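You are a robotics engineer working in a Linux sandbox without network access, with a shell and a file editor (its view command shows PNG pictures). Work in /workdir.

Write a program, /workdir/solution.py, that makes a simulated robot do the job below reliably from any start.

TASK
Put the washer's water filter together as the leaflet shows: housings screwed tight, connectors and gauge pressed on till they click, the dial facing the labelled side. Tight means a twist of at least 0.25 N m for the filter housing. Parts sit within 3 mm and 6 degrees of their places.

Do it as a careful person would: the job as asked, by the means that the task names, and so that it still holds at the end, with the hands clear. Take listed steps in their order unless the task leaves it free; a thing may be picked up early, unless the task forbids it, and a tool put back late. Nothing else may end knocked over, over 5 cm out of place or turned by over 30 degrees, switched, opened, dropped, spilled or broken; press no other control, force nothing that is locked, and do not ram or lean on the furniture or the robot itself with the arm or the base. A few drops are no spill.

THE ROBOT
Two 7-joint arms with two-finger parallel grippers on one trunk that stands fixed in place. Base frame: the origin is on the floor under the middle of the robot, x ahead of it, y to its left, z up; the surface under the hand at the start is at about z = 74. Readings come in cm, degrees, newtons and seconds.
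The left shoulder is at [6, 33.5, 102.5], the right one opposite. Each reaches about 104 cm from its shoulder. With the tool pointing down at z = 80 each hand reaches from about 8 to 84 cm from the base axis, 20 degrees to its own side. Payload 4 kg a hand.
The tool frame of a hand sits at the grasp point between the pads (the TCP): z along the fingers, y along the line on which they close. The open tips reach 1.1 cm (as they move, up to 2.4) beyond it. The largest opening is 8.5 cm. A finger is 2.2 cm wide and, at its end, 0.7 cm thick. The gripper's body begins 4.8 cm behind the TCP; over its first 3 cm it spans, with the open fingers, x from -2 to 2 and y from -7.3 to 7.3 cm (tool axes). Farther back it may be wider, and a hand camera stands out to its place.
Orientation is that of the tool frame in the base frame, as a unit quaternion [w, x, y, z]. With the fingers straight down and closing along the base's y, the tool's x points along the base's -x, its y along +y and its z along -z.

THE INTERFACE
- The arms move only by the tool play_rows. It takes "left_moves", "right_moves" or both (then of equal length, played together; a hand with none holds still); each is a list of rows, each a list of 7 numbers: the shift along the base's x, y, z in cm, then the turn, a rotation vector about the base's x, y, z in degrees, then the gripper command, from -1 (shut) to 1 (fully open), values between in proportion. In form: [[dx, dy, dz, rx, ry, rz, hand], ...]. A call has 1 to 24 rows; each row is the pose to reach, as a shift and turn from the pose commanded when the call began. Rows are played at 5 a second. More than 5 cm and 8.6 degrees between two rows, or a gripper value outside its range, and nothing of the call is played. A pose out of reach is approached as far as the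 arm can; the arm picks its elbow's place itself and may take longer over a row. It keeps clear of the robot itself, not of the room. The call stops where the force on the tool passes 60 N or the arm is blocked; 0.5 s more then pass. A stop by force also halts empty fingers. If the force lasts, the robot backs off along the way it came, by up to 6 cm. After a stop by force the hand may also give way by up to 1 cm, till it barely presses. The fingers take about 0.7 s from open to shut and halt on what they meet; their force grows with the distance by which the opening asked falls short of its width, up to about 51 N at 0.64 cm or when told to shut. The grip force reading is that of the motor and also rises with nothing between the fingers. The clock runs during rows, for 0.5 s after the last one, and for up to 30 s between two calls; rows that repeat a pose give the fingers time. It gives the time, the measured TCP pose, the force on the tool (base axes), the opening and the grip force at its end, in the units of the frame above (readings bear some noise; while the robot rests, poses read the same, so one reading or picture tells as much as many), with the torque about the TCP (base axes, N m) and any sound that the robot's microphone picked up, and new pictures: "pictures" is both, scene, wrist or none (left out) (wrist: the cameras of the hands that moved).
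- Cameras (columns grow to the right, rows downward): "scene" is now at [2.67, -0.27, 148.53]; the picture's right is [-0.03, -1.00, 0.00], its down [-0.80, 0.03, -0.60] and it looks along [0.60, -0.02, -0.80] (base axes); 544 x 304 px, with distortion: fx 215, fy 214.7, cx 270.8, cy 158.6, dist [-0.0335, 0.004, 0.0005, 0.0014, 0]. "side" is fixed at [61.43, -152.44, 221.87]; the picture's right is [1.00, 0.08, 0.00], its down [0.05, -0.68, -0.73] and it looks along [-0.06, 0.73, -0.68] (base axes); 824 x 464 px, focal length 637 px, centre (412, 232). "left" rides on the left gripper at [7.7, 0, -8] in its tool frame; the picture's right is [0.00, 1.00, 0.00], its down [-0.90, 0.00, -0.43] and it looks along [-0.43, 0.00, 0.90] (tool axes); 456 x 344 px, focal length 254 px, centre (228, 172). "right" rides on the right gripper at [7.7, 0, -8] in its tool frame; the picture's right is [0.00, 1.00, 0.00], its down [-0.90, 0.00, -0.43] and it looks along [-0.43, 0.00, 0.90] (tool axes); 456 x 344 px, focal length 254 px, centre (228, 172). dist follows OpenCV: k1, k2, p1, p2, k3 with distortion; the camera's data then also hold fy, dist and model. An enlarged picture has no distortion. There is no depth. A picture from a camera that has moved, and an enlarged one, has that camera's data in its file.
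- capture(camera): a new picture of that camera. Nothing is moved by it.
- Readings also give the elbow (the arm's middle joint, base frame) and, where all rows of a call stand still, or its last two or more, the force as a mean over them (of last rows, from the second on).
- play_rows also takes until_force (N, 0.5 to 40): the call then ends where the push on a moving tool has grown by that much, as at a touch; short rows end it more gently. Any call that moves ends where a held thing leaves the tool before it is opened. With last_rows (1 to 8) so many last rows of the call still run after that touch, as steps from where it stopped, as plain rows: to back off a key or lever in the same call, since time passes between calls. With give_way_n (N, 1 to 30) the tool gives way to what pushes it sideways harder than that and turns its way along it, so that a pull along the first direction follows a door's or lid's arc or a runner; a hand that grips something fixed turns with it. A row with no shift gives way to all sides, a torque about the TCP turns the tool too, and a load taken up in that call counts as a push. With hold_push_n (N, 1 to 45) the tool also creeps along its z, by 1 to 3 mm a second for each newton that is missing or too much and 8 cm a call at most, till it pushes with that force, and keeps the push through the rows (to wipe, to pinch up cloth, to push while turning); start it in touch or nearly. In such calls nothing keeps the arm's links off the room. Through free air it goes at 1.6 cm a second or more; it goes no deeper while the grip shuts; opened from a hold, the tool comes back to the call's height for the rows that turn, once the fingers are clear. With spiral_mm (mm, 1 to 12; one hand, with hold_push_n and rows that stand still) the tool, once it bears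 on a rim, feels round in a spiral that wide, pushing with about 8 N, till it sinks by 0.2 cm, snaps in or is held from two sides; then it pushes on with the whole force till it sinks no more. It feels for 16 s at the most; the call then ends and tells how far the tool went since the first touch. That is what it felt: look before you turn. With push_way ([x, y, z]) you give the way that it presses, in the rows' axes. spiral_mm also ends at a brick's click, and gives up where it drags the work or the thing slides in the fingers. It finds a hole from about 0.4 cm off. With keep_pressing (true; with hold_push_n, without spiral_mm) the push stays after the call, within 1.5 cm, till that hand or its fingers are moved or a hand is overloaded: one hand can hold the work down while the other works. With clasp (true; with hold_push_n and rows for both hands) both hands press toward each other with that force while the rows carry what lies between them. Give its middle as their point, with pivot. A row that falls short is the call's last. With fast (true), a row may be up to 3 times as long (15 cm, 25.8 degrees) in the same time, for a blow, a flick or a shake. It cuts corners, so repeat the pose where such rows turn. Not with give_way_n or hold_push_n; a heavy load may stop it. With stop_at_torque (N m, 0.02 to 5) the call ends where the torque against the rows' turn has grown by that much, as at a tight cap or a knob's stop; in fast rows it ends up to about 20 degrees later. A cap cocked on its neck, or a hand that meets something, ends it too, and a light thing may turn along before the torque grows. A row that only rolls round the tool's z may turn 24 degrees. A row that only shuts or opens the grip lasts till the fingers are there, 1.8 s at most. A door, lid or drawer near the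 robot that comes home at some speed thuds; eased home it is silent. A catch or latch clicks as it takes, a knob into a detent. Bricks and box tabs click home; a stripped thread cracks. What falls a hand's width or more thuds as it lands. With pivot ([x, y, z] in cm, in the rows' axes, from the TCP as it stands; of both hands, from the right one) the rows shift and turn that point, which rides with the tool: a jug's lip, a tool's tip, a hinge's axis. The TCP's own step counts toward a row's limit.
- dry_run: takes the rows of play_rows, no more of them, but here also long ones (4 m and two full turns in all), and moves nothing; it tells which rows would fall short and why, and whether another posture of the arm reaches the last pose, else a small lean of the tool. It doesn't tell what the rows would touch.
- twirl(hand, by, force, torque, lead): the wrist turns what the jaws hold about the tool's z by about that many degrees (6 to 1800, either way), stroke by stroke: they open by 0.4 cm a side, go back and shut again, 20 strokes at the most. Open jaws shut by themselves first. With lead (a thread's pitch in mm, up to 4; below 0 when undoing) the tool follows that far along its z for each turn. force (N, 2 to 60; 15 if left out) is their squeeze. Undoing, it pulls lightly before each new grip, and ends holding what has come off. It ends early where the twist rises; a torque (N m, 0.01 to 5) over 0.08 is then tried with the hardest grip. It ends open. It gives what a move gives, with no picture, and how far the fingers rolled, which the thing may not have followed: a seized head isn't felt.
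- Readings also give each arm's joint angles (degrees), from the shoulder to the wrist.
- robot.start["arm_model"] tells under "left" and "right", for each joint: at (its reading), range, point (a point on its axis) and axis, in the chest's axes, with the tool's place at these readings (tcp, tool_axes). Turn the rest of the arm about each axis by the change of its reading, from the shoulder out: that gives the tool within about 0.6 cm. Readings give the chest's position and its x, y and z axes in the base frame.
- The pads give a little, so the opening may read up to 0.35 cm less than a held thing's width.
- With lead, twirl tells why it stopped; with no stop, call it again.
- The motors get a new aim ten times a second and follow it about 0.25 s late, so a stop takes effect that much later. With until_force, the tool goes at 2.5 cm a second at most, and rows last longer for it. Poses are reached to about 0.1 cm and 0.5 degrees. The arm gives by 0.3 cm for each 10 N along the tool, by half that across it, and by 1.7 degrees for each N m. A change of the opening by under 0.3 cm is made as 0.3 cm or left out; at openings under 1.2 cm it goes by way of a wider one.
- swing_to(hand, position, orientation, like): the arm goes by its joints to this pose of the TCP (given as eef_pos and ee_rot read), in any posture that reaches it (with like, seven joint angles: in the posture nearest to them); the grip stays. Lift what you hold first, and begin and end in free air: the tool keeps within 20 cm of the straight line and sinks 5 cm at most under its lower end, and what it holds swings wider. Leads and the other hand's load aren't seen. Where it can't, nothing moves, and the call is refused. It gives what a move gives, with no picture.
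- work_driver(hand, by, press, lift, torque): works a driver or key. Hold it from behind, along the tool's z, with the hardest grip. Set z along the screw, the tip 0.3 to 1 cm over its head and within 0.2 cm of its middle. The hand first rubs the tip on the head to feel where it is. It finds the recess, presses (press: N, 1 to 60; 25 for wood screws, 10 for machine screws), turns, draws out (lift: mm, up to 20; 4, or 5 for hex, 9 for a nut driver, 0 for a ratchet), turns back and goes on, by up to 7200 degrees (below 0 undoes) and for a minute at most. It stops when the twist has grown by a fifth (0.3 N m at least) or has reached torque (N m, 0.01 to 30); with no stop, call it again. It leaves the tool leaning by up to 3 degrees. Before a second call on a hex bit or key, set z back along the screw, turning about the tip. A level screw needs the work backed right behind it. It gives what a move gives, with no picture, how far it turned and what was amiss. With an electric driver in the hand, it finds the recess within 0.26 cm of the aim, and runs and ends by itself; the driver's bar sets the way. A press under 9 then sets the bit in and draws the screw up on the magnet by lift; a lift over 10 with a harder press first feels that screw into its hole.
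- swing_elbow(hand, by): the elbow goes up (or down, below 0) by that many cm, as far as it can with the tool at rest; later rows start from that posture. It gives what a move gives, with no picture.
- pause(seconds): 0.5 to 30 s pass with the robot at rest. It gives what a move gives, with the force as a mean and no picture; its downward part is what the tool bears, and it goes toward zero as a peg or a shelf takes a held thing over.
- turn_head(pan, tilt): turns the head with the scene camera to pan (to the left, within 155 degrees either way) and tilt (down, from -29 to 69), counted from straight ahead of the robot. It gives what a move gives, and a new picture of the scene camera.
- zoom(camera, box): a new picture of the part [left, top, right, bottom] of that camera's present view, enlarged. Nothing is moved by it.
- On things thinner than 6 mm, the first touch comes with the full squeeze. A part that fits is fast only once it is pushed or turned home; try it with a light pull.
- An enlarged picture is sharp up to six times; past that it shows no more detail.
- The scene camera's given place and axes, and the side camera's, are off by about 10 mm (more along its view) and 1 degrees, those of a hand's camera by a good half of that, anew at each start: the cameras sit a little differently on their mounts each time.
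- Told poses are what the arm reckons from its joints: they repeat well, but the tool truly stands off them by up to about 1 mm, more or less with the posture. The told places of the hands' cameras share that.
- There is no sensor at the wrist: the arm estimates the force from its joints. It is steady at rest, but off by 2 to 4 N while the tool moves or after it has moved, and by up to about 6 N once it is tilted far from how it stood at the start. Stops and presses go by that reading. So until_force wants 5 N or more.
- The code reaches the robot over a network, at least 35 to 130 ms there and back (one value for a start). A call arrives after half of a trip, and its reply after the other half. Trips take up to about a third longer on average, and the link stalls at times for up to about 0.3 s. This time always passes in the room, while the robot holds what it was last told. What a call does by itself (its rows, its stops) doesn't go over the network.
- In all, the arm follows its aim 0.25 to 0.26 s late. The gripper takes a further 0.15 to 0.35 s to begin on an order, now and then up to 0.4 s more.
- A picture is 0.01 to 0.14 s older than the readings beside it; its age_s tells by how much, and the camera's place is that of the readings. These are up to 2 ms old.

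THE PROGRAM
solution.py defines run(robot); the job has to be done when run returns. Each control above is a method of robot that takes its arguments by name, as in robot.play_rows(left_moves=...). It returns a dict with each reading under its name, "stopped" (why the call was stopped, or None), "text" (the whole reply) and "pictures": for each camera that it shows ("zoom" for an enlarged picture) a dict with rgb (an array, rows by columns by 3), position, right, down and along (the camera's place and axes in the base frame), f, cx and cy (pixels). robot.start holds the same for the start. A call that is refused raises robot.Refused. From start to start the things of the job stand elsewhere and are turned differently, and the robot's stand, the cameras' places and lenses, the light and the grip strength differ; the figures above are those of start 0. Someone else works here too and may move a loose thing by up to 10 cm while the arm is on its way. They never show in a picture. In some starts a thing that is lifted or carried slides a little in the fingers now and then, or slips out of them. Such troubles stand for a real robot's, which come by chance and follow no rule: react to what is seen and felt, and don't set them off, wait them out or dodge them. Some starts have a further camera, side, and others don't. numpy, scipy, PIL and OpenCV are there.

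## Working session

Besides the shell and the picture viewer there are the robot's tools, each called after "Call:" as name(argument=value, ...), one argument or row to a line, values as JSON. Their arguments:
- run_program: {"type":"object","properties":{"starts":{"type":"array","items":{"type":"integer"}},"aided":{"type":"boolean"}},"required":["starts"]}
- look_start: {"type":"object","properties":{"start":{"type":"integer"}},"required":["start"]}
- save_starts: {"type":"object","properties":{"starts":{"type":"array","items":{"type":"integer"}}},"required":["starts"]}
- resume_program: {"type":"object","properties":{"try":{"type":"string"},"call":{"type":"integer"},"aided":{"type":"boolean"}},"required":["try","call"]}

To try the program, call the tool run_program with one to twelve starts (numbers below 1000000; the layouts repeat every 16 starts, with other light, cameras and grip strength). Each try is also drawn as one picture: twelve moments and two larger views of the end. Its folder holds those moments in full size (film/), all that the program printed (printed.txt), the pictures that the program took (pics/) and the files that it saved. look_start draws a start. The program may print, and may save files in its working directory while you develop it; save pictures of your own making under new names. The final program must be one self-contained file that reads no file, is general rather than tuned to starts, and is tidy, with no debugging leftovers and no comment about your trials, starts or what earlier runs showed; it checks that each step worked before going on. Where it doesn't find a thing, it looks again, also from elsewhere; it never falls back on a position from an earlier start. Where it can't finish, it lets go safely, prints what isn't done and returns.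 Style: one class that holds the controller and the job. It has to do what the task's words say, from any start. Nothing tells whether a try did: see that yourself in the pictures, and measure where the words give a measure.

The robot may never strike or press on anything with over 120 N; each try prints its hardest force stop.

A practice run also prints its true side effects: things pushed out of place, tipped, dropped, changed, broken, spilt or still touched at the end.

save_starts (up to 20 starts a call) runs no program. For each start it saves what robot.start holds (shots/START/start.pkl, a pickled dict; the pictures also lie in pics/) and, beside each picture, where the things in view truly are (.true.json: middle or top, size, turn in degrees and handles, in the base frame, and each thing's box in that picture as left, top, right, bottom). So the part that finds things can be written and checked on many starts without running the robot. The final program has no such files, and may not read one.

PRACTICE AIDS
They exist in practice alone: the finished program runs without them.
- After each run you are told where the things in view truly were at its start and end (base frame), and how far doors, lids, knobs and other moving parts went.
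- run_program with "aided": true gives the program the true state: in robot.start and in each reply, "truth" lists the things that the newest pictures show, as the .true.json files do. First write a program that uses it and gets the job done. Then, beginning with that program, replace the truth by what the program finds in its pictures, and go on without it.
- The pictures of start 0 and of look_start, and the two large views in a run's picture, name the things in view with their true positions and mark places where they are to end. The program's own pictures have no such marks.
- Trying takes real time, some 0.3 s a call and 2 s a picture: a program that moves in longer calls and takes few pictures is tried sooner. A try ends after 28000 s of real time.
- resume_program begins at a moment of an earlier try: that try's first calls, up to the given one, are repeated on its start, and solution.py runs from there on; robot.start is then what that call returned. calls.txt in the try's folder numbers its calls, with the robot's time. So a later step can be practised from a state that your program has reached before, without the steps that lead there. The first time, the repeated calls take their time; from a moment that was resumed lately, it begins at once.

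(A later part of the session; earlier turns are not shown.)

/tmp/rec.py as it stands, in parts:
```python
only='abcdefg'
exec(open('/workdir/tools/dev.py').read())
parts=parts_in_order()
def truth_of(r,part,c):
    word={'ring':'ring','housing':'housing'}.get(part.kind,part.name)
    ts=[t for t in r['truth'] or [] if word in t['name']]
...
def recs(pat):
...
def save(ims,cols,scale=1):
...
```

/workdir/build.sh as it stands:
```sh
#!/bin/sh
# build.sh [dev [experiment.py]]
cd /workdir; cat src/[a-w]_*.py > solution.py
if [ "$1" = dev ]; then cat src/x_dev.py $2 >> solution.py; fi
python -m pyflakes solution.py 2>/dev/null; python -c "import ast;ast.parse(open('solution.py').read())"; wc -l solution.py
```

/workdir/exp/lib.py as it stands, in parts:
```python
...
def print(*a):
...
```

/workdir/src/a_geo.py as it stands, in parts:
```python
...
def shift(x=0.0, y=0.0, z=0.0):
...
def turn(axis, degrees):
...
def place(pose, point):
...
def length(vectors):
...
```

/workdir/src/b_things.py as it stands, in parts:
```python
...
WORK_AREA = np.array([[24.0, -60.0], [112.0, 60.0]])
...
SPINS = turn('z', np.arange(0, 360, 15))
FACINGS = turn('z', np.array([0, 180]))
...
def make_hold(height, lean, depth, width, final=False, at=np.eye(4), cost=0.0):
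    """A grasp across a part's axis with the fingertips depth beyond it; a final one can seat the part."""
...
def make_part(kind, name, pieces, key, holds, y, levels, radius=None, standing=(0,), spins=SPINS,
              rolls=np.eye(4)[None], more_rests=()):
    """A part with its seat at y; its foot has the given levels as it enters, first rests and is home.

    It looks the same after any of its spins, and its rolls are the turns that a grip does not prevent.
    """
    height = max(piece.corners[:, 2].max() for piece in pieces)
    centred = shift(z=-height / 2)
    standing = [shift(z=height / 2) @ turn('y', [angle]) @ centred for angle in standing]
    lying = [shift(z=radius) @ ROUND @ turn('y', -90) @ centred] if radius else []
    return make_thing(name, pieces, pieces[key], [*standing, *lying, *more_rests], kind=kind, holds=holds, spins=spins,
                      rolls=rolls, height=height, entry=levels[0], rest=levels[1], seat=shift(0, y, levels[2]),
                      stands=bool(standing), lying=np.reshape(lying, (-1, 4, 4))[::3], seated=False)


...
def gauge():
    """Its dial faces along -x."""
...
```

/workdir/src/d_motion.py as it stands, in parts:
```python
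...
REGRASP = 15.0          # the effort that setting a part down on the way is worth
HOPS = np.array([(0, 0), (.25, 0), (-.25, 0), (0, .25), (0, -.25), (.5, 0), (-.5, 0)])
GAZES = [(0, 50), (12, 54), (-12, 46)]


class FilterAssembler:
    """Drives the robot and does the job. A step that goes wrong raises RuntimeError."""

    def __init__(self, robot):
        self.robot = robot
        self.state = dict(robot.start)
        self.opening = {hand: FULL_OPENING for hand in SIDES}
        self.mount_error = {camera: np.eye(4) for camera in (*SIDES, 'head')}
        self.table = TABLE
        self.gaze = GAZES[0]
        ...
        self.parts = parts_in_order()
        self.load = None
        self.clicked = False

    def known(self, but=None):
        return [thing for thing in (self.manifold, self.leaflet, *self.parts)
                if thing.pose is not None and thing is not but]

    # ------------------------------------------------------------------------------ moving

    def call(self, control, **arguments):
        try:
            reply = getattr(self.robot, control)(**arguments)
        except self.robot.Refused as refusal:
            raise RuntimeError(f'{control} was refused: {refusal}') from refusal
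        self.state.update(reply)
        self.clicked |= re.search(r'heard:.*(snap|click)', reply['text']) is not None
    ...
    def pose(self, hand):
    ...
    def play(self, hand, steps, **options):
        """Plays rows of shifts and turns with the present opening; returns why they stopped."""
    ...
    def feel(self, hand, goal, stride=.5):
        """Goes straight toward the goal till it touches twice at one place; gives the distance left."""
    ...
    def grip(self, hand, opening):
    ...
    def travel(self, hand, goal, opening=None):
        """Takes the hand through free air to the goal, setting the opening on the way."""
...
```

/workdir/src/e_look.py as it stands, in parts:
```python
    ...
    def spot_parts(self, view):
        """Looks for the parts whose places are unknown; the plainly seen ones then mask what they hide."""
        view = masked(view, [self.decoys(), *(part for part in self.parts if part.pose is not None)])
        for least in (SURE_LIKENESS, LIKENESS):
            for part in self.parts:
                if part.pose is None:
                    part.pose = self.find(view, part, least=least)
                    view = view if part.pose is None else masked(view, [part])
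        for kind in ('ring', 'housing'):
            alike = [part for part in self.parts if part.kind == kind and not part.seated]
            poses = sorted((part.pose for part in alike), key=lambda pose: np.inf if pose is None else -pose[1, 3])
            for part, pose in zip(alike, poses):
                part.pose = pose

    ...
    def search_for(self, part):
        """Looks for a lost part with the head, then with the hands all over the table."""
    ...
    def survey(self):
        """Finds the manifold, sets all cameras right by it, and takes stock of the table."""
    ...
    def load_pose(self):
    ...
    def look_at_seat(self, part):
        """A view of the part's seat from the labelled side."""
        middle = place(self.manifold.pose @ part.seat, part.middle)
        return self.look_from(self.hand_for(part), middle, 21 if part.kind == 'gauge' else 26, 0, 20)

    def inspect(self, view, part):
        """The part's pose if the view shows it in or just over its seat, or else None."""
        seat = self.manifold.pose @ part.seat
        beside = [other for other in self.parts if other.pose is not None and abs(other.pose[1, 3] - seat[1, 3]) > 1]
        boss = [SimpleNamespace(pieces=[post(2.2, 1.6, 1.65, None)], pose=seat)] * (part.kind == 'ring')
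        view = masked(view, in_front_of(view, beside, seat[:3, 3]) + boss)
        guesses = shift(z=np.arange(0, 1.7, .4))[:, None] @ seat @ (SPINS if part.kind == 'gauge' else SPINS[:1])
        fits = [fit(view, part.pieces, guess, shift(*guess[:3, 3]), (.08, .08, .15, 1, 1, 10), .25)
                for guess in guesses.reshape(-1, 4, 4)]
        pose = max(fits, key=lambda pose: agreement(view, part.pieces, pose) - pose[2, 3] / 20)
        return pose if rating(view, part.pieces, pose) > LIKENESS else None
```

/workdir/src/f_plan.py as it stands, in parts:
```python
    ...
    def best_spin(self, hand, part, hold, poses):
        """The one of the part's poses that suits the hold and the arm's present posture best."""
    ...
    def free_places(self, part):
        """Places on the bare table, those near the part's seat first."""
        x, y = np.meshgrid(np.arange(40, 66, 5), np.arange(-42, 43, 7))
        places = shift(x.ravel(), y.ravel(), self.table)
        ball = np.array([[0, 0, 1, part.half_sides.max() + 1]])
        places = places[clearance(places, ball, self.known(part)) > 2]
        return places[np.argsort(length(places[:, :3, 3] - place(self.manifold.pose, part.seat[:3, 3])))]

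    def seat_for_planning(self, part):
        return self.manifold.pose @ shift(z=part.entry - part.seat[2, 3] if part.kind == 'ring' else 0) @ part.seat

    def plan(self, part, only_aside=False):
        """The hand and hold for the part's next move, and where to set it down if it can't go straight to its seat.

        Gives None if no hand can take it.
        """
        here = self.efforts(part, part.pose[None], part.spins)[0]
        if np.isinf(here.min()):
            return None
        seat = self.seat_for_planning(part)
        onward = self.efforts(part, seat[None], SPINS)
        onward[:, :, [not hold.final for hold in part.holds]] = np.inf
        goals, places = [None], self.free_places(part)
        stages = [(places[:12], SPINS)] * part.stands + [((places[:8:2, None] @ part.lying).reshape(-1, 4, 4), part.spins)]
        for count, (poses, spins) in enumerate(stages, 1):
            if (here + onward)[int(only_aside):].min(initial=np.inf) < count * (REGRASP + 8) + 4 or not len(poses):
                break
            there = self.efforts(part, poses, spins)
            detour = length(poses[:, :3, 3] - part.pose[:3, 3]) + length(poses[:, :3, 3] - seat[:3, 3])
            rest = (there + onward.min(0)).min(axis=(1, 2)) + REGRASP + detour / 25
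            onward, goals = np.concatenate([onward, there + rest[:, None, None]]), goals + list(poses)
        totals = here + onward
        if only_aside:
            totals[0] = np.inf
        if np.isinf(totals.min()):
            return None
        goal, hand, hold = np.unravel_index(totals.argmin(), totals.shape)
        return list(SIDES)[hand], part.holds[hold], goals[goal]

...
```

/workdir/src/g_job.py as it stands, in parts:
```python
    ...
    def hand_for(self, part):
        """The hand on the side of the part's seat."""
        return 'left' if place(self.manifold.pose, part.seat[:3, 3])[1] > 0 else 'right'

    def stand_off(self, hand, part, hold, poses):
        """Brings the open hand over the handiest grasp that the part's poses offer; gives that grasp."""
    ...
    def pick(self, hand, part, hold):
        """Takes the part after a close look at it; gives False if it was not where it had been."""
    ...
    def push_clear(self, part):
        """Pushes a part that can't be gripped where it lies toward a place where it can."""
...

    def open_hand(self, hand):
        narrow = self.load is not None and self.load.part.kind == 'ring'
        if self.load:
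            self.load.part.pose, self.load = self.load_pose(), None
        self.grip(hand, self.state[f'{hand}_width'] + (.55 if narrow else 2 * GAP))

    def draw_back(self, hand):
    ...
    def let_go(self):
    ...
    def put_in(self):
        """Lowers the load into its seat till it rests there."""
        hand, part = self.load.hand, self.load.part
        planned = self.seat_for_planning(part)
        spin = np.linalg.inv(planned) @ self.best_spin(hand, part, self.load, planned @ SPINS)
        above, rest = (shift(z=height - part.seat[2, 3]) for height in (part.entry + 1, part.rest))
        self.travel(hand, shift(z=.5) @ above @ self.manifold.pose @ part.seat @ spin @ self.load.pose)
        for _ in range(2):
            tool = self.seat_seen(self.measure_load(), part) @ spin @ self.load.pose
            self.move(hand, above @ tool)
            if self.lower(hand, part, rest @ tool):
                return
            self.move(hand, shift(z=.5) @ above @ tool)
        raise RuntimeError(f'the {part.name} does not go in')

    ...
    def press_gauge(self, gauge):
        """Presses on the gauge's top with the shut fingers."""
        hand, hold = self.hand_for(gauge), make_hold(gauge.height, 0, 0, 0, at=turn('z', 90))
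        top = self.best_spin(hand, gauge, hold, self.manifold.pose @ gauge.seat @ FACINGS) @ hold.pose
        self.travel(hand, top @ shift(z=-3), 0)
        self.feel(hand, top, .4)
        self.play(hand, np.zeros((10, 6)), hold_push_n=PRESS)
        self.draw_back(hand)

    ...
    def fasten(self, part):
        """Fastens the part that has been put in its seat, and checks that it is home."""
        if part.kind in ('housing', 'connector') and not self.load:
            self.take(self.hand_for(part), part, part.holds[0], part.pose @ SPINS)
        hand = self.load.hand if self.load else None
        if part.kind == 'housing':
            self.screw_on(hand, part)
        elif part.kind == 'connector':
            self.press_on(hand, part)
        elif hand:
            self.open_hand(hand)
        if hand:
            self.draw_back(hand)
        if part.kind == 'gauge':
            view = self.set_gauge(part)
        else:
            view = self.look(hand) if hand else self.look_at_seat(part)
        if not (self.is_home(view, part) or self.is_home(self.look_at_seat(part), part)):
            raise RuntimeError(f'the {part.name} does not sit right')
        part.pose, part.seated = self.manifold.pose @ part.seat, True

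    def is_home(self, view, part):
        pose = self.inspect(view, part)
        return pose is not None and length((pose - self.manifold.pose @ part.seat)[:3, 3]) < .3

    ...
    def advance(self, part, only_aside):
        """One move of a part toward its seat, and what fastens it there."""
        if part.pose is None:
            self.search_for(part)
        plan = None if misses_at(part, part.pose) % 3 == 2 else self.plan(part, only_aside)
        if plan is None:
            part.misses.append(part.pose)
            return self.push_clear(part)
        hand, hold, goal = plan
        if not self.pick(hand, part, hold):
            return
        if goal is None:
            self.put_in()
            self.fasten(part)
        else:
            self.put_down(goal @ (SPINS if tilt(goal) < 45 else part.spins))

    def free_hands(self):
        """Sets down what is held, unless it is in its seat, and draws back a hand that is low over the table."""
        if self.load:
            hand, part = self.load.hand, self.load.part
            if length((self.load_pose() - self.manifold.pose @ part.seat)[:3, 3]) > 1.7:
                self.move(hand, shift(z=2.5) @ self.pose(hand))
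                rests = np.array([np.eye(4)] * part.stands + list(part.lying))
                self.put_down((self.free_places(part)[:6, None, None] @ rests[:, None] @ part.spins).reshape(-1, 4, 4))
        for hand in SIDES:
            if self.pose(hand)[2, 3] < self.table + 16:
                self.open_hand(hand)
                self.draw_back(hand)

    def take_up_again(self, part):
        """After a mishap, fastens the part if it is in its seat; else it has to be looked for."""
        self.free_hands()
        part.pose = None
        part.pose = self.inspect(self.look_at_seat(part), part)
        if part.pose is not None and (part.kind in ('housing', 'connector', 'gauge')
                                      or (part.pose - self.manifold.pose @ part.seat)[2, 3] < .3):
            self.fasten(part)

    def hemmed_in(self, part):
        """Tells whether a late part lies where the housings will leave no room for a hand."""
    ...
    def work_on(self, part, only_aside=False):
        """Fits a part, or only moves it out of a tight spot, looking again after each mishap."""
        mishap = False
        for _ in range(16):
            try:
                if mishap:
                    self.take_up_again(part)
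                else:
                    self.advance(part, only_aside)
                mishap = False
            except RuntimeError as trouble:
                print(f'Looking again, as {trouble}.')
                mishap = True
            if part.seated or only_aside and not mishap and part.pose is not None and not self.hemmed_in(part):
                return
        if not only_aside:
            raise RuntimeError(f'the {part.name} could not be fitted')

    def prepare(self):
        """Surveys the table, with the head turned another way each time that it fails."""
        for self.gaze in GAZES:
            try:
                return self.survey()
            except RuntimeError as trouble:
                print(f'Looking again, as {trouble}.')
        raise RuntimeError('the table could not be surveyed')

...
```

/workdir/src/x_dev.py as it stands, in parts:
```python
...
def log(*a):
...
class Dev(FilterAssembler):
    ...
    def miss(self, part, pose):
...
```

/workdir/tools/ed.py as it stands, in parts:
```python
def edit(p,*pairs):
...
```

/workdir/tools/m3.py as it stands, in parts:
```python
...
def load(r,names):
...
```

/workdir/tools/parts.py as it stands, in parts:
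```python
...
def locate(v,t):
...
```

```bash
cd /workdir && for s in 1 3 5; do grep -v "cal \|SWING\|stock" runs/026_start$s/log.txt | cut -c1-200; done
```

```text
[38 t=58] PLAN sealing ring of the sediment stage at [67.44 20.75 75.46] tilt 0 err [-0.06 left hold 0 w 0.77 seat 0.1s
[41 t=68]  locate at [67.39 20.72 75.47] tilt 0 err [-0.11  0.02  0.07] true tilt 0
[46 t=76]  take w 0.72 gf 37.3 off [ 0.01  0.02 -0.1   0.   -0.45  0.17] F [-0.8, -0.7, 5.1]
dropped (array([ 0.11, -0.01,  0.24]), 0) at [55.85 15.21 76.96] tilt 0 err [-0.15  0.01  0.06] true tilt 0
FAIL the left hand has no room with the sealing ring of the sediment stage
[62 t=87] PLAN sealing ring of the carbon stage at [67.46 12.03 75.46] tilt 0 err [-0.04 left hold 0 w 0.77 seat 0.2s
[65 t=100]  locate at [67.4  12.01 75.47] tilt 0 err [-0.1   0.01  0.07] true tilt 0
[69 t=108]  take w 0.72 gf 37.7 off [-0.01  0.18 -0.1  -0.18 -0.15 -0.01] F [-1.2, -0.3, 3.7]
dropped (array([-0.19,  0.39,  1.24]), 23) at [55.57  7.42 77.93] tilt 23 err [-0.13  0.02  0.03] true tilt 23
[90 t=136]  locate at [55.58  7.39 77.92] tilt 23 err [-0.12 -0.01  0.02] true tilt 23
w 4.4 5.49 38.0
[95 t=144]    STOP row 4 (left hand): the held thing left the tool [] z 83.2 F [-1.0, -0.7, -0.6] T [0.05, -0.12, -0.06] {}
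stopped in row 4 (left hand): the held thing left the tool; the commanded pose is now the measured one
lifted (array([0.21, 0.19, 1.14]), 21) [-1.0, -0.7, -0.6]
carried (array([12.77, -0.95, -6.37]), 0)
[103 t=150] PLAN sealing ring of the resin stage at [67.43  3.33 75.46] tilt 0 err [-0.07 left hold 1 w 0.77 seat 0.2s
[106 t=154]  locate at [67.45  3.29 75.47] tilt 0 err [-0.05 -0.01  0.07] true tilt 0
[111 t=162]  take w 0.75 gf 38.0 off [ 0.07  0.04 -0.09  0.04  0.22  0.07] F [-0.5, 0.8, 3.0]
dropped (array([-0.48, -0.21,  1.34]), 23) at [55.22 -1.34 77.98] tilt 24 err [-0.18  0.06 -0.02] true tilt 23
[130 t=187]  locate at [55.35 -1.31 77.98] tilt 24 err [-0.05  0.09 -0.02] true tilt 23
w 3.6 5.49 38.3
[135 t=194]    STOP row 4 (left hand): the held thing left the tool [] z 83.48 F [-0.5, -1.2, 0.1] T [0.19, -0.05, -0.15] {}
stopped in row 4 (left hand): the held thing left the tool; the commanded pose is now the measured one
lifted (array([-0.58, -0.21,  1.44]), 27) [-0.5, -1.2, 0.1]
carried (array([13.42,  0.18, -6.59]), 0)
[143 t=200] end
[40 t=60] PLAN sealing ring of the sediment stage at [67.57 15.67 75.45] tilt 0 err [ 0.07 left hold 0 w 0.77 seat 0.3s
[43 t=67]  locate at [67.47 15.69 75.46] tilt 0 err [-0.03 -0.01  0.06] true tilt 0
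[47 t=75]  take w 0.76 gf 36.7 off [ 0.04  0.02 -0.14 -0.05  0.12  0.04] F [-0.9, -0.4, 3.1]
dropped (array([0.38, 0.31, 1.25]), 23) at [56.5  10.46 77.97] tilt 21 err [ 0.1  -0.04  0.07] true tilt 23
[66 t=94]  locate at [56.43 10.43 77.89] tilt 21 err [ 0.03 -0.07 -0.01] true tilt 23
w 4.9 5.49 21.3
[71 t=102]    STOP row 4 (left hand): the held thing left the tool [] z 83.59 F [0.5, -0.6, -1.1] T [0.04, 0.09, -0.16] {}
stopped in row 4 (left hand): the held thing left the tool; the commanded pose is now the measured one
lifted (array([0.08, 0.11, 1.25]), 21) [0.5, -0.6, -1.1]
carried (array([11.13, -0.66, -6.64]), 0)
[79 t=107] PLAN sealing ring of the carbon stage at [67.56  6.98 75.45] tilt 0 err [ 0.06 left hold 1 w 0.77 seat 0.2s
[82 t=110]  locate at [67.5   7.01 75.46] tilt 0 err [-0.    0.01  0.06] true tilt 0
[87 t=118]  take w 0.76 gf 36.5 off [-0.09 -0.03 -0.13 -0.23  0.15  0.01] F [-1.0, -1.1, 2.4]
dropped (array([-0.01,  0.11,  0.25]), 0) at [56.01 10.09 76.95] tilt 0 err [ 0.01 -0.01  0.05] true tilt 0
FAIL the left hand has no room with the sealing ring of the carbon stage
[103 t=131] PLAN sealing ring of the resin stage at [67.54 -1.72 75.45] tilt 0 err [ 0.04 right hold 0 w 0.77 seat 0.3s
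[106 t=140]  locate at [67.52 -1.73 75.46] tilt 0 err [ 0.02 -0.03  0.06] true tilt 0
[111 t=148]  take w 0.76 gf 36.7 off [ 0.11 -0.   -0.13  0.21  0.14 -0.35] F [-0.3, -2.6, 5.0]
dropped (array([-0.31,  0.71,  1.35]), 23) at [55.68 -5.5  77.97] tilt 23 err [-0.02 -0.   -0.03] true tilt 23
[130 t=169]  locate at [55.68 -5.61 77.93] tilt 23 err [-0.02 -0.11 -0.07] true tilt 23
w 4.4 5.43 34.1
[135 t=176]    STOP row 4 (right hand): the held thing left the tool [] z 83.3 F [-2.3, -3.3, 0.9] T [0.44, -0.17, -0.14] {}
stopped in row 4 (right hand): the held thing left the tool; the commanded pose is now the measured one
lifted (array([-0.01,  0.51,  1.35]), 26) [-2.3, -3.3, 0.9]
carried (array([12.67, -1.19, -6.47]), 0)
[143 t=181] end
[44 t=62] PLAN sealing ring of the sediment stage at [67.59 20.74 75.46] tilt 0 err [0.09  left hold 0 w 0.77 seat 0.2s
[47 t=72]  locate at [67.48 20.69 75.47] tilt 0 err [-0.02 -0.01  0.07] true tilt 0
[51 t=79]  take w 0.75 gf 46.9 off [ 0.01  0.01 -0.09 -0.42  0.12 -0.23] F [0.0, 0.1, 1.6]
dropped (array([ 0.1 , -0.1 ,  0.24]), 0) at [56.05 15.14 76.96] tilt 0 err [-0.05  0.04  0.06] true tilt 0
FAIL the left hand has no room with the sealing ring of the sediment stage
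[67 t=90] PLAN sealing ring of the carbon stage at [67.56 12.01 75.46] tilt 0 err [0.06  left hold 0 w 0.77 seat 0.2s
[70 t=104]  locate at [67.48 11.98 75.46] tilt 0 err [-0.02 -0.02  0.06] true tilt 0
[74 t=111]  take w 0.72 gf 46.6 off [-0.02 -0.01 -0.09 -0.1  -0.11 -0.07] F [1.0, -0.3, 0.4]
dropped (array([-0.2 ,  0.3 ,  1.24]), 22) at [55.76  7.29 77.92] tilt 22 err [-0.04 -0.01  0.02] true tilt 22
[95 t=138]  locate at [55.81  7.3  77.89] tilt 22 err [ 0.01  0.   -0.01] true tilt 22
w 4.9 5.52 24.2
[100 t=145]    STOP row 5 (left hand): the held thing left the tool [] z 84.16 F [1.9, 0.3, -0.3] T [0.13, 0.36, 0.0] {}
stopped in row 5 (left hand): the held thing left the tool; the commanded pose is now the measured one
lifted (array([-0.  ,  0.  ,  0.84]), 14) [1.9, 0.3, -0.3]
carried (array([12.46, -0.88, -7.32]), 0)
[108 t=151] PLAN sealing ring of the resin stage at [67.54  3.31 75.46] tilt 0 err [0.04  left hold 1 w 0.77 seat 0.3s
[111 t=154]  locate at [67.48  3.28 75.46] tilt 0 err [-0.02 -0.02  0.06] true tilt 0
[115 t=162]  take w 0.72 gf 46.8 off [ 0.06  0.18 -0.12 -0.2   0.06 -0.09] F [1.3, 1.0, 4.2]
dropped (array([-0.2 ,  0.2 ,  1.24]), 21) at [55.77 -0.96 77.87] tilt 21 err [-0.03  0.04 -0.03] true tilt 21
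[136 t=188]  locate at [55.82 -0.98 77.85] tilt 21 err [ 0.02  0.02 -0.05] true tilt 21
w 4.4 5.49 41.7
[141 t=196]    STOP row 5 (left hand): the held thing left the tool [] z 85.18 F [2.9, -0.8, -0.4] T [0.27, 0.36, -0.19] {}
stopped in row 5 (left hand): the held thing left the tool; the commanded pose is now the measured one
lifted (array([0.  , 0.1 , 1.14]), 20) [2.9, -0.8, -0.4]
carried (array([12.53, -0.68, -8.32]), 0)
[149 t=201] end
```

```bash
cd /workdir && cat > /tmp/a.py <<'E'
exec(open('/workdir/tools/rec.py').read())
ims=[]
for r in recs('026_start[15]'):
    if r['width']<5.6 and r['width']>3:
        print(r['run'],r['call'],r['width'],r['tool'][:3,3]); ims.append(r['pic']['rgb'])
save(ims[:9],3)
E
python /tmp/a.py; sed -n 92,98p runs/026_start1/calls.txt | cut -c1-300; cat runs/00[5-7]_start0/printed.txt | cut -c1-220 | grep -i -A1 "grip\|ring" | head -50
```

```text
026_start1 94 5.49 [55.19  7.91 79.3 ]
026_start1 96 4.36 [55.11  7.84 83.2 ]
026_start1 99 4.36 [43.13  7.85 83.27]
026_start1 134 5.49 [54.76 -1.46 79.47]
026_start1 136 3.6 [54.72 -1.44 83.48]
026_start1 139 3.6 [42.68 -1.38 83.49]
026_start5 99 5.52 [55.44  7.72 79.29]
026_start5 101 4.89 [55.48  7.71 84.16]
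026_start5 104 4.89 [43.44  7.78 84.22]
026_start5 140 5.49 [55.35 -0.61 79.23]
026_start5 142 3.48 [55.37 -0.62 85.18]
026_start5 145 4.44 [43.37 -0.62 85.22]
92 141.3 s play_rows
93 142.7 s play_rows
94 142.8 s capture
95 143.9 s play_rows
96 144.0 s capture
97 144.1 s capture
98 145.4 s play_rows
grip 5.7 t=27.4 right p=[67.6  -6.75 77.09] z=[-0. -0. -1.] yaw=-90.3 F=[-1.0, 0.5, 0.4] T=[-0.13, -0.21, -0.03] w=5.7 gf=0.1 stop=None []
   TRUE {'name': 'sealing ring', 'centre': [67.5, 10.7, 75.4], 'yaw': -90.0, 'tilt': 0, 'foot_top_z': [75.2, 75.7]}
   TRUE {'name': 'sealing ring', 'centre': [67.5, 2.0, 75.4], 'yaw': -90.0, 'tilt': 0, 'foot_top_z': [75.2, 75.7]}
   TRUE {'name': 'sealing ring', 'centre': [67.5, -6.7, 75.4], 'yaw': -90.0, 'tilt': 0, 'foot_top_z': [75.2, 75.7]}
grip 5.35 t=28.7 right p=[67.6  -6.75 77.09] z=[-0. -0. -1.] yaw=-90.3 F=[-1.0, 0.4, 0.3] T=[-0.12, -0.22, -0.03] w=5.41 gf=1.0 stop=None []
   TRUE {'name': 'sealing ring', 'centre': [67.5, 10.7, 75.4], 'yaw': -90.0, 'tilt': 0, 'foot_top_z': [75.2, 75.7]}
   TRUE {'name': 'sealing ring', 'centre': [67.5, 2.0, 75.4], 'yaw': -90.0, 'tilt': 0, 'foot_top_z': [75.2, 75.7]}
   TRUE {'name': 'sealing ring', 'centre': [67.6, -6.7, 75.5], 'yaw': -90.0, 'tilt': 0, 'foot_top_z': [75.2, 75.7]}
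 t=30.4 right p=[67.57 -6.71 83.99] z=[-0. -0. -1.] yaw=-90.3 F=[-0.9, -0.6, 0.0] T=[0.01, -0.08, -0.03] w=5.38 gf=0.1 stop=None []
   TRUE {'name': 'sealing ring', 'centre': [67.5, 10.7, 75.4], 'yaw': -90.0, 'tilt': 0, 'foot_top_z': [75.2, 75.7]}
   TRUE {'name': 'sealing ring', 'centre': [67.5, 2.0, 75.4], 'yaw': -90.0, 'tilt': 0, 'foot_top_z': [75.2, 75.7]}
   TRUE {'name': 'sealing ring', 'centre': [67.6, -6.7, 75.4], 'yaw': -85.0, 'tilt': 0, 'foot_top_z': [75.2, 75.7]}
   go right err=[-0.03  0.    0.12] [ 0.24 -0.41  0.16] swivel 25->22 q=[7.3, 46.9, -29.4, 81.7, 25.1, 57.6, 47.8] None []
--
   TRUE {'name': 'sealing ring', 'centre': [67.5, 10.7, 75.4], 'yaw': -90.0, 'tilt': 0, 'foot_top_z': [75.2, 75.7]}
   TRUE {'name': 'sealing ring', 'centre': [67.5, 2.0, 75.4], 'yaw': -90.0, 'tilt': 0, 'foot_top_z': [75.2, 75.7]}
   TRUE {'name': 'sealing ring', 'centre': [67.6, -6.7, 75.4], 'yaw': -85.0, 'tilt': 0, 'foot_top_z': [75.2, 75.7]}
   go right err=[-0.05  0.03  0.06] [-0.    0.16  0.32] swivel 22->23 q=[-2.5, 41.4, -31.5, 69.8, 21.0, 74.4, 62.1] None []
--
cart grip t=45.8 right p=[ 62.54 -31.59  81.49] z=[ 0. -0. -1.] yaw=-89.9 F=[-1.2, 0.7, 0.1] T=[-0.12, -0.09, -0.04] w=3.78 gf=51.3 stop=None []
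 t=47.7 right p=[ 62.52 -31.62  93.44] z=[ 0. -0. -1.] yaw=-89.9 F=[-0.6, -0.4, -1.3] T=[-0.03, -0.08, -0.09] w=3.78 gf=50.7 stop=None []
--
   TRUE {'name': 'sealing ring', 'centre': [67.5, 10.7, 75.4], 'yaw': -90.0, 'tilt': 0, 'foot_top_z': [75.2, 75.7]}
   TRUE {'name': 'sealing ring', 'centre': [67.5, 2.0, 75.4], 'yaw': -90.0, 'tilt': 0, 'foot_top_z': [75.2, 75.7]}
   TRUE {'name': 'sealing ring', 'centre': [67.6, -6.7, 75.4], 'yaw': -85.0, 'tilt': 0, 'foot_top_z': [75.2, 75.7]}
   TRUE {'name': 'resin cartridge', 'centre': [56.0, -11.2, 82.3], 'yaw': -53.0, 'tilt': 0, 'foot_top_z': [78.3, 86.3]}
```

View /tmp/o.png

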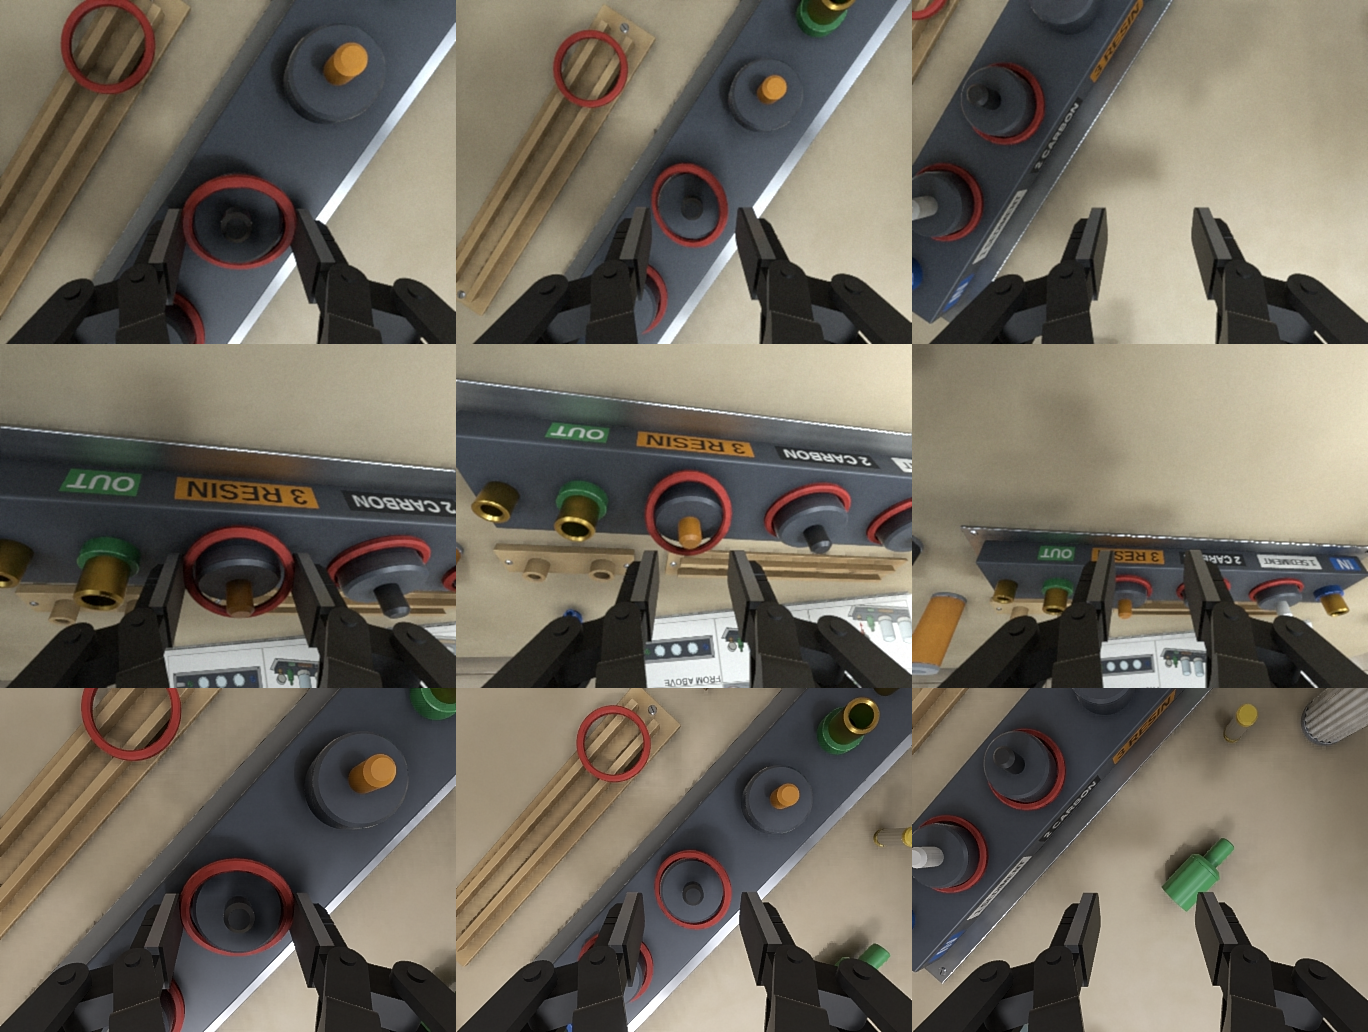

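```bash
cd /workdir && for f in runs/00[6-8]_start0/printed.txt runs/00[6-8]_start0/log.txt; do [ -f $f ] && grep -q "grip 4.8" $f && grep -A12 "grip 5.6" $f | cut -c1-220; done; sed -n 76,80p runs/026_start3/calls.txt
```

```text
grip 5.6 t=21.9 p=[67.48 -6.63 76.9 ] z=[-0.  0. -1.] yaw=-90.2 F=[-1.6, -0.5, 0.2] T=[0.0, -0.28, -0.02] w=5.63 gf=0.1
   TRUE sealing ring [67.5, -6.7, 75.4] [5.5, 5.5, 0.5] yaw -90.0 tilt 0 {}
grip 5.2 t=23.2 p=[67.49 -6.63 76.91] z=[-0.  0. -1.] yaw=-90.2 F=[-1.7, -0.4, 0.2] T=[0.04, -0.31, -0.08] w=5.25 gf=0.1
   TRUE sealing ring [67.4, -6.7, 75.5] [5.5, 5.5, 0.5] yaw -90.0 tilt 0 {}
grip 4.8 t=24.6 p=[67.49 -6.63 76.92] z=[-0.  0. -1.] yaw=-90.2 F=[-1.9, -0.3, 0.8] T=[-0.05, -0.33, -0.05] w=4.64 gf=0.9
   TRUE sealing ring [67.5, -6.7, 75.4] [5.5, 5.5, 0.5] yaw -90.0 tilt 0 {}
grip 4.4 t=26.0 p=[67.48 -6.63 76.9 ] z=[-0.  0. -1.] yaw=-90.2 F=[-1.8, -0.3, 0.1] T=[-0.05, -0.29, -0.03] w=4.35 gf=0.2
   TRUE sealing ring [67.4, -6.7, 75.4] [5.5, 5.5, 0.5] yaw -90.0 tilt 0 {}
   TRUE sealing ring [67.4, -6.7, 75.4] [5.5, 5.5, 0.5] yaw -90.0 tilt 0 {}
 t=28.5 p=[67.48 -6.74 76.92] z=[-0.  0. -1.] yaw=-90.2 F=[-1.6, -0.5, 0.0] T=[-0.02, -0.32, -0.03] w=4.96 gf=0.6
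 t=29.4 p=[67.47 -6.69 83.93] z=[-0.    0.01 -1.  ] yaw=-90.1 F=[-1.2, -0.4, -0.3] T=[0.04, -0.16, 0.01] w=4.96 gf=0.1
   TRUE sealing ring [64.9, -6.7, 76.9] [5.5, 5.5, 0.5] yaw -90.0 tilt 112 {}
 t=35.1 p=[ 56.08 -11.27  78.99] z=[-0.   -0.01 -1.  ] yaw=-90.2 F=[-2.2, 0.4, -1.3] T=[-0.17, -0.26, 0.03] w=4.96 gf=0.1
76 103.7 s capture
77 104.7 s play_rows
78 105.8 s play_rows
79 106.8 s play_rows
80 109.2 s play_rows
```

```bash
cd /workdir && cat > exp/ring2.py <<'E'


class Exp(Dev):
    def tr(self, near):
        self.call('pause', seconds=1.5); self.call('capture', camera='scene')
        t = min((t for t in self.truth if 'ring' in t['name']), key=lambda t: length(np.array(t['centre']) - near))
        return np.round(np.array(t['centre']) - near, 2), t.get('tilt')
    def run(self):
        self.prepare()
        rng = np.random.default_rng(int(abs(self.manifold.pose[1, 3]) * 1000))
        for part, off in zip(self.parts[:3], (1.0, 1.3, 1.5)):
          try:
            self.working = part
            hand, hold, goal = self.plan(part); self.pick(hand, part, hold)
            planned = self.seat_for_planning(part); a = rng.random() * 6.28
            P = shift(off * np.cos(a), off * np.sin(a), .5) @ self.best_spin(hand, part, self.load, planned @ SPINS)
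            self.travel(hand, P @ self.load.pose); self.let_go()
            seat = (self.manifold.pose @ part.seat)[:3, 3]
            part.pose = None; self.search_for(part)
            log('dropped', self.tr(seat), self.miss(part, part.pose))
            out = make_hold(.25, 0, .45, 5.5)
            for lift in (0, 1.5, 1.5):
                if self.tr(seat)[0][2] < .4: break
                self.stand_off(hand, part, out, part.pose @ SPINS); self.locate(hand, part)
                g = self.stand_off(hand, part, out, part.pose @ SPINS)
                self.feel(hand, g); self.grip(hand, 4.9); log('w', self.state[hand + '_width'], self.state[hand + '_gripper_force'])
                if lift: log(self.play(hand, np.linspace(0, 1, 4)[1:, None] * [0, 0, lift, 0, 0, 0]))
                self.grip(hand, 6.4); self.draw_back(hand); log('AFTER', lift, self.tr(seat))
            part.seated = True; part.pose = self.manifold.pose @ part.seat
          except RuntimeError as e: log('FAIL', e); part.seated = True; self.free_hands()
Dev = Exp
E
./build.sh dev exp/ring2.py
```

```text
1729 solution.py
```

Call:
run_program(
  starts=[1,3,5],
  aided=true,
)

```text
start 1: the program ran to its end; ended at 241 s after 154 calls; force stops 0; side effects: none; picture: runs/027_start1/film.png
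truly, at the start (base frame, cm): sealing ring middle [67.5, 20.7, 75.4], turned -90.0 degrees; sediment cartridge middle [42.6, -33.0, 78.0], turned 127.0 degrees; sealing ring middle [67.5, 12.0, 75.4], turned -90.0 degrees; carbon cartridge middle [53.5, -21.5, 78.0], turned 104.0 degrees; sealing ring middle [67.5, 3.3, 75.4], turned -90.0 degrees; resin cartridge middle [66.1, -22.1, 78.0], turned -103.0 degrees; mesh strainer middle [61.5, -38.1, 75.6], turned -144.0 degrees; filter housing middle [40.5, 23.7, 76.8], turned 35.0 degrees; filter housing middle [47.5, 40.7, 76.8], turned 19.0 degrees; filter housing middle [69.5, 47.7, 76.8], turned -111.0 degrees; inlet connector middle [82.2, -13.3, 75.4], turned 175.0 degrees; outlet connector middle [53.2, -30.6, 75.4], turned -85.0 degrees; pressure gauge middle [35.8, -16.1, 75.0], turned -163.0 degrees
truly, at the end (base frame, cm): sealing ring middle [56.0, 15.3, 76.9], turned -137.0 degrees; sediment cartridge middle [42.6, -33.0, 78.0], turned 127.0 degrees; sealing ring middle [55.9, 6.9, 76.9], turned -148.0 degrees; carbon cartridge middle [53.5, -21.5, 78.0], turned 104.0 degrees; sealing ring middle [56.0, -1.1, 76.9], turned -53.0 degrees; resin cartridge middle [66.1, -22.1, 78.0], turned -103.0 degrees; mesh strainer middle [61.5, -38.1, 75.6], turned -144.0 degrees; filter housing middle [40.5, 23.7, 76.8], turned 35.0 degrees; filter housing middle [47.5, 40.7, 76.8], turned 19.0 degrees; filter housing middle [69.5, 47.7, 76.8], turned -111.0 degrees; inlet connector middle [82.2, -13.3, 75.4], turned 175.0 degrees; outlet connector middle [53.2, -30.6, 75.4], turned -85.0 degrees; pressure gauge middle [35.8, -16.1, 75.0], turned -163.0 degrees; leaflet middle [88.5, 16.0, 87.3], turned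 -74.0 degrees

start 3: the program ran to its end; ended at 219 s after 155 calls; force stops 0; side effects: none; picture: runs/027_start3/film.png
truly, at the start (base frame, cm): sealing ring middle [67.5, 15.7, 75.4], turned -90.0 degrees; sediment cartridge middle [69.5, -37.9, 78.0], turned -32.0 degrees; sealing ring middle [67.5, 7.0, 75.4], turned -90.0 degrees; carbon cartridge middle [39.3, -21.3, 78.0], turned 112.0 degrees; sealing ring middle [67.5, -1.7, 75.4], turned -90.0 degrees; resin cartridge middle [48.3, 4.0, 78.0], turned 31.0 degrees; mesh strainer middle [42.1, -2.0, 75.6], turned -156.0 degrees; filter housing middle [70.2, 29.2, 76.8], turned -87.0 degrees; filter housing middle [46.0, 40.9, 76.8], turned -123.0 degrees; filter housing middle [40.6, 20.7, 76.8], turned 24.0 degrees; inlet connector middle [71.1, -15.8, 75.4], turned -2.0 degrees; outlet connector middle [52.7, -26.6, 75.4], turned -154.0 degrees; pressure gauge middle [75.1, 6.4, 75.0], turned 171.0 degrees
truly, at the end (base frame, cm): sealing ring middle [55.9, 10.2, 76.9], turned -66.0 degrees; sediment cartridge middle [69.5, -37.9, 78.0], turned -32.0 degrees; sealing ring middle [56.1, 2.0, 76.9], turned -90.0 degrees; carbon cartridge middle [39.3, -21.3, 78.0], turned 112.0 degrees; sealing ring middle [56.1, -6.2, 76.9], turned -77.0 degrees; resin cartridge middle [48.3, 4.0, 78.0], turned 31.0 degrees; mesh strainer middle [42.1, -2.0, 75.6], turned -156.0 degrees; filter housing middle [70.2, 29.2, 76.8], turned -87.0 degrees; filter housing middle [46.0, 40.9, 76.8], turned -123.0 degrees; filter housing middle [40.6, 20.7, 76.8], turned 24.0 degrees; inlet connector middle [71.1, -15.8, 75.4], turned -2.0 degrees; outlet connector middle [52.7, -26.6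, 75.4], turned -154.0 degrees; pressure gauge middle [75.1, 6.4, 75.0], turned 171.0 degrees; leaflet middle [91.2, 1.9, 87.3], turned -85.0 degrees

start 5: the program ran to its end; ended at 202 s after 134 calls; force stops 0; side effects: none; picture: runs/027_start5/film.png
truly, at the start (base frame, cm): sealing ring middle [67.5, 20.7, 75.4], turned -90.0 degrees; sediment cartridge middle [42.6, -11.7, 78.0], turned -28.0 degrees; sealing ring middle [67.5, 12.0, 75.4], turned -90.0 degrees; carbon cartridge middle [62.1, -29.6, 78.0], turned -25.0 degrees; sealing ring middle [67.5, 3.3, 75.4], turned -90.0 degrees; resin cartridge middle [59.3, -21.5, 78.0], turned 100.0 degrees; mesh strainer middle [47.3, -6.1, 75.6], turned -65.0 degrees; filter housing middle [39.2, 24.8, 76.8], turned -10.0 degrees; filter housing middle [57.7, 51.5, 76.8], turned 87.0 degrees; filter housing middle [61.6, 38.0, 76.8], turned 106.0 degrees; inlet connector middle [82.5, -18.3, 75.4], turned -145.0 degrees; outlet connector middle [41.7, 3.6, 75.4], turned -90.0 degrees; pressure gauge middle [77.7, -0.2, 75.0], turned -1.0 degrees
truly, at the end (base frame, cm): sealing ring middle [55.5, 15.6, 78.0], turned -99.0 degrees; sediment cartridge middle [42.6, -11.7, 78.0], turned -28.0 degrees; sealing ring middle [55.9, 7.0, 76.9], turned -75.0 degrees; carbon cartridge middle [62.1, -29.6, 78.0], turned -25.0 degrees; sealing ring middle [56.0, -1.3, 76.9], turned -93.0 degrees; resin cartridge middle [59.3, -21.5, 78.0], turned 100.0 degrees; mesh strainer middle [47.3, -6.1, 75.6], turned -65.0 degrees; filter housing middle [39.2, 24.8, 76.8], turned -10.0 degrees; filter housing middle [57.7, 51.5, 76.8], turned 87.0 degrees; filter housing middle [61.6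, 38.0, 76.8], turned 106.0 degrees; inlet connector middle [82.5, -18.3, 75.4], turned -145.0 degrees; outlet connector middle [41.7, 3.6, 75.4], turned -90.0 degrees; pressure gauge middle [77.7, -0.2, 75.0], turned -1.0 degrees; leaflet middle [93.0, 15.5, 87.3], turned -89.0 degrees
```

```bash
cd /workdir && for s in 1 3 5; do grep "dropped\|AFTER\|FAIL\|^w \|STOP\|Error" runs/027_start$s/log.txt | cut -c1-160; done
```

```text
dropped (array([ 0.6 , -0.41,  1.35]), 23) at [56.33 14.84 77.95] tilt 22 err [-0.17  0.04 -0.05] true tilt 23
w 5.43 22.5
AFTER 0 (array([0.1 , 0.09, 0.25]), 0)
dropped (array([0.8 , 0.29, 1.35]), 23) at [56.57  7.33 77.93] tilt 22 err [-0.13  0.03 -0.07] true tilt 23
w 5.49 37.1
AFTER 0 (array([ 0.  , -0.11,  0.25]), 0)
dropped (array([ 0.1 , -0.21,  1.15]), 20) at [55.81 -1.42 77.86] tilt 19 err [-0.19 -0.02  0.06] true tilt 20
w 5.53 33.1
AFTER 0 (array([0.1 , 0.09, 0.25]), 0)
dropped (array([0.49, 0.21, 1.26]), 23) at [56.57 10.34 77.91] tilt 21 err [ 0.07 -0.06  0.01] true tilt 23
w 5.49 21.4
AFTER 0 (array([-0.11,  0.01,  0.26]), 0)
dropped (array([0.09, 0.01, 0.26]), 0) at [56.1   2.01 76.95] tilt 0 err [0.   0.01 0.05] true tilt 0
dropped (array([-0.31,  0.81,  1.36]), 24) at [55.66 -5.42 77.95] tilt 24 err [-0.04 -0.02 -0.05] true tilt 24
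w 5.49 21.8
AFTER 0 (array([-0.31,  0.51,  1.26]), 23)
w 5.52 28.4
AFTER 1.5 (array([0.09, 0.01, 0.26]), 0)
dropped (array([-0.51,  0.41,  1.36]), 23) at [55.47 15.64 77.96] tilt 24 err [-0.03  0.04 -0.04] true tilt 23
FAIL the left hand has no room with the sealing ring of the sediment stage
dropped (array([-0.11,  0.01,  0.26]), 0) at [55.92  6.99 76.94] tilt 0 err [ 0.02 -0.01  0.04] true tilt 0
dropped (array([-0.  ,  0.91,  1.36]), 23) at [55.96 -0.28 77.91] tilt 23 err [-0.04  0.02 -0.09] true tilt 23
w 5.52 23.6
AFTER 0 (array([-0.  , -0.09,  0.26]), 0)
```

```bash
cd /workdir && python - <<'E'
exec(open('tools/ed.py').read())
edit('g_job.py',
('''    def open_hand(self, hand):''','''    def ease_ring(self, part):
        """Squeezes a ring that hangs askew on its boss, which makes its raised side slip over the edge."""
        hand, hold = self.hand_for(part), make_hold(1.2, 0, .5, 5.5)
        downhill = np.degrees(np.arctan2(part.pose[1, 2], part.pose[0, 2]))
        poses = shift(*self.seat(part)[:3, 3]) @ turn('z', downhill) @ FACINGS
        self.feel(hand, self.stand_off(hand, part, hold, poses))
        self.grip(hand, hold.width - .6)
        self.open_hand(hand)
        self.draw_back(hand)
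        self.fasten(part)

    def open_hand(self, hand):'''),
('''            return self.push_clear(part)
''','''            on_boss = part.kind == 'ring' and length((part.pose - self.seat(part))[:2, 3]) < 1.8
            return self.ease_ring(part) if on_boss else self.push_clear(part)
'''),
("above @ self.manifold.pose @ part.seat @ spin","above @ self.seat(part) @ spin"),
("self.manifold.pose @ gauge.seat @ FACINGS","self.seat(gauge) @ FACINGS"),
("part.pose, part.seated = self.manifold.pose @ part.seat, True","part.pose, part.seated = self.seat(part), True"),
("length((pose - self.manifold.pose @ part.seat)[:3, 3])","length((pose - self.seat(part))[:3, 3])"),
("self.load_pose() - self.manifold.pose @ part.seat","self.load_pose() - self.seat(part)"),
("(part.pose - self.manifold.pose @ part.seat)[2, 3]","(part.pose - self.seat(part))[2, 3]"),
("place(self.manifold.pose, part.seat[:3, 3])[1] > 0","self.seat(part)[1, 3] > 0"),
(('        mishap = False\n        for _ in range(16):','    def prepare'),'''        mishap = False
        for _ in range(20):
            try:
                if mishap:
                    self.take_up_again(part)
                else:
                    self.advance(part, only_aside)
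                mishap = False
            except MISHAPS as trouble:
                print(f'Looking again, as {trouble}.')
                mishap = True
            if part.seated or only_aside and not mishap and part.pose is not None and not self.hemmed_in(part):
                return
            if part.vain_searches > 2:
                break
        if not only_aside:
            raise RuntimeError(f'the {part.name} could not be fitted')

'''),
('''                return self.survey()
            except RuntimeError''','''                return self.survey()
            except MISHAPS'''),
('''                return
            except RuntimeError as trouble:
                print(f'The hands''','''                return
            except MISHAPS as trouble:
                print(f'The hands'''),
)
edit('d_motion.py',
('''A step that goes wrong raises RuntimeError."""''','''A step that goes wrong raises one of MISHAPS."""'''),
("GAZES = [(0, 50), (12, 54), (-12, 46)]\n","GAZES = [(0, 50), (12, 54), (-12, 46)]\nMISHAPS = (RuntimeError, ValueError, IndexError, cv2.error)     # the latter from pictures that make no sense\n"),
('''    # ------------------------------------------------------------------------------ moving''','''    def seat(self, part):
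        return self.manifold.pose @ part.seat

    # ------------------------------------------------------------------------------ moving'''))
edit('e_look.py',
('''        if part.pose is None:
            raise RuntimeError(f'the {part.name} is not to be seen')''','''        if part.pose is None:
            part.vain_searches += 1
            raise RuntimeError(f'the {part.name} is not to be seen')'''),
("place(self.manifold.pose @ part.seat, part.middle)","place(self.seat(part), part.middle)"),
("seat = self.manifold.pose @ part.seat\n","seat = self.seat(part)\n"))
edit('b_things.py',("[::3], seated=False)","[::3], seated=False, vain_searches=0)"))
edit('f_plan.py',
("place(self.manifold.pose, part.seat[:3, 3])))]","self.seat(part)[:3, 3]))]"),
("return self.manifold.pose @ shift(z=part.entry - part.seat[2, 3] if part.kind == 'ring' else 0) @ part.seat","return self.seat(part) @ shift(z=part.entry - part.seat[2, 3] if part.kind == 'ring' else 0)"),
("            rest = (there + onward.min(0)).min(axis=(1, 2)) + REGRASP + detour / 25\n",
 "            near_edge = np.maximum(WORK_AREA[0, 0] + 28 - poses[:, 0, 3], 0)\n            rest = (there + onward.min(0)).min(axis=(1, 2)) + REGRASP + detour / 25 + near_edge / 4\n"))
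E
cat > exp/ring3.py <<'E'


class Exp(Dev):
    spoiled = ()
    def put_in(self):
        hand, part = self.load.hand, self.load.part
        if part.kind != 'ring' or part.name in self.spoiled: return super().put_in()
        self.spoiled += (part.name,); rng = np.random.default_rng(self.ncall + int(abs(self.manifold.pose[1, 3]) * 1000)); a, off = rng.random() * 6.28, .9 + rng.random()
        P = shift(off * np.cos(a), off * np.sin(a), .5) @ self.best_spin(hand, part, self.load, self.seat_for_planning(part) @ SPINS)
        self.travel(hand, P @ self.load.pose); self.let_go(); raise RuntimeError('spoiled')
    def ease_ring(self, part):
        log(self.t(), 'EASE'); super().ease_ring(part)
Dev = Exp
E
./build.sh dev exp/ring3.py
```

```text
1731 solution.py
```

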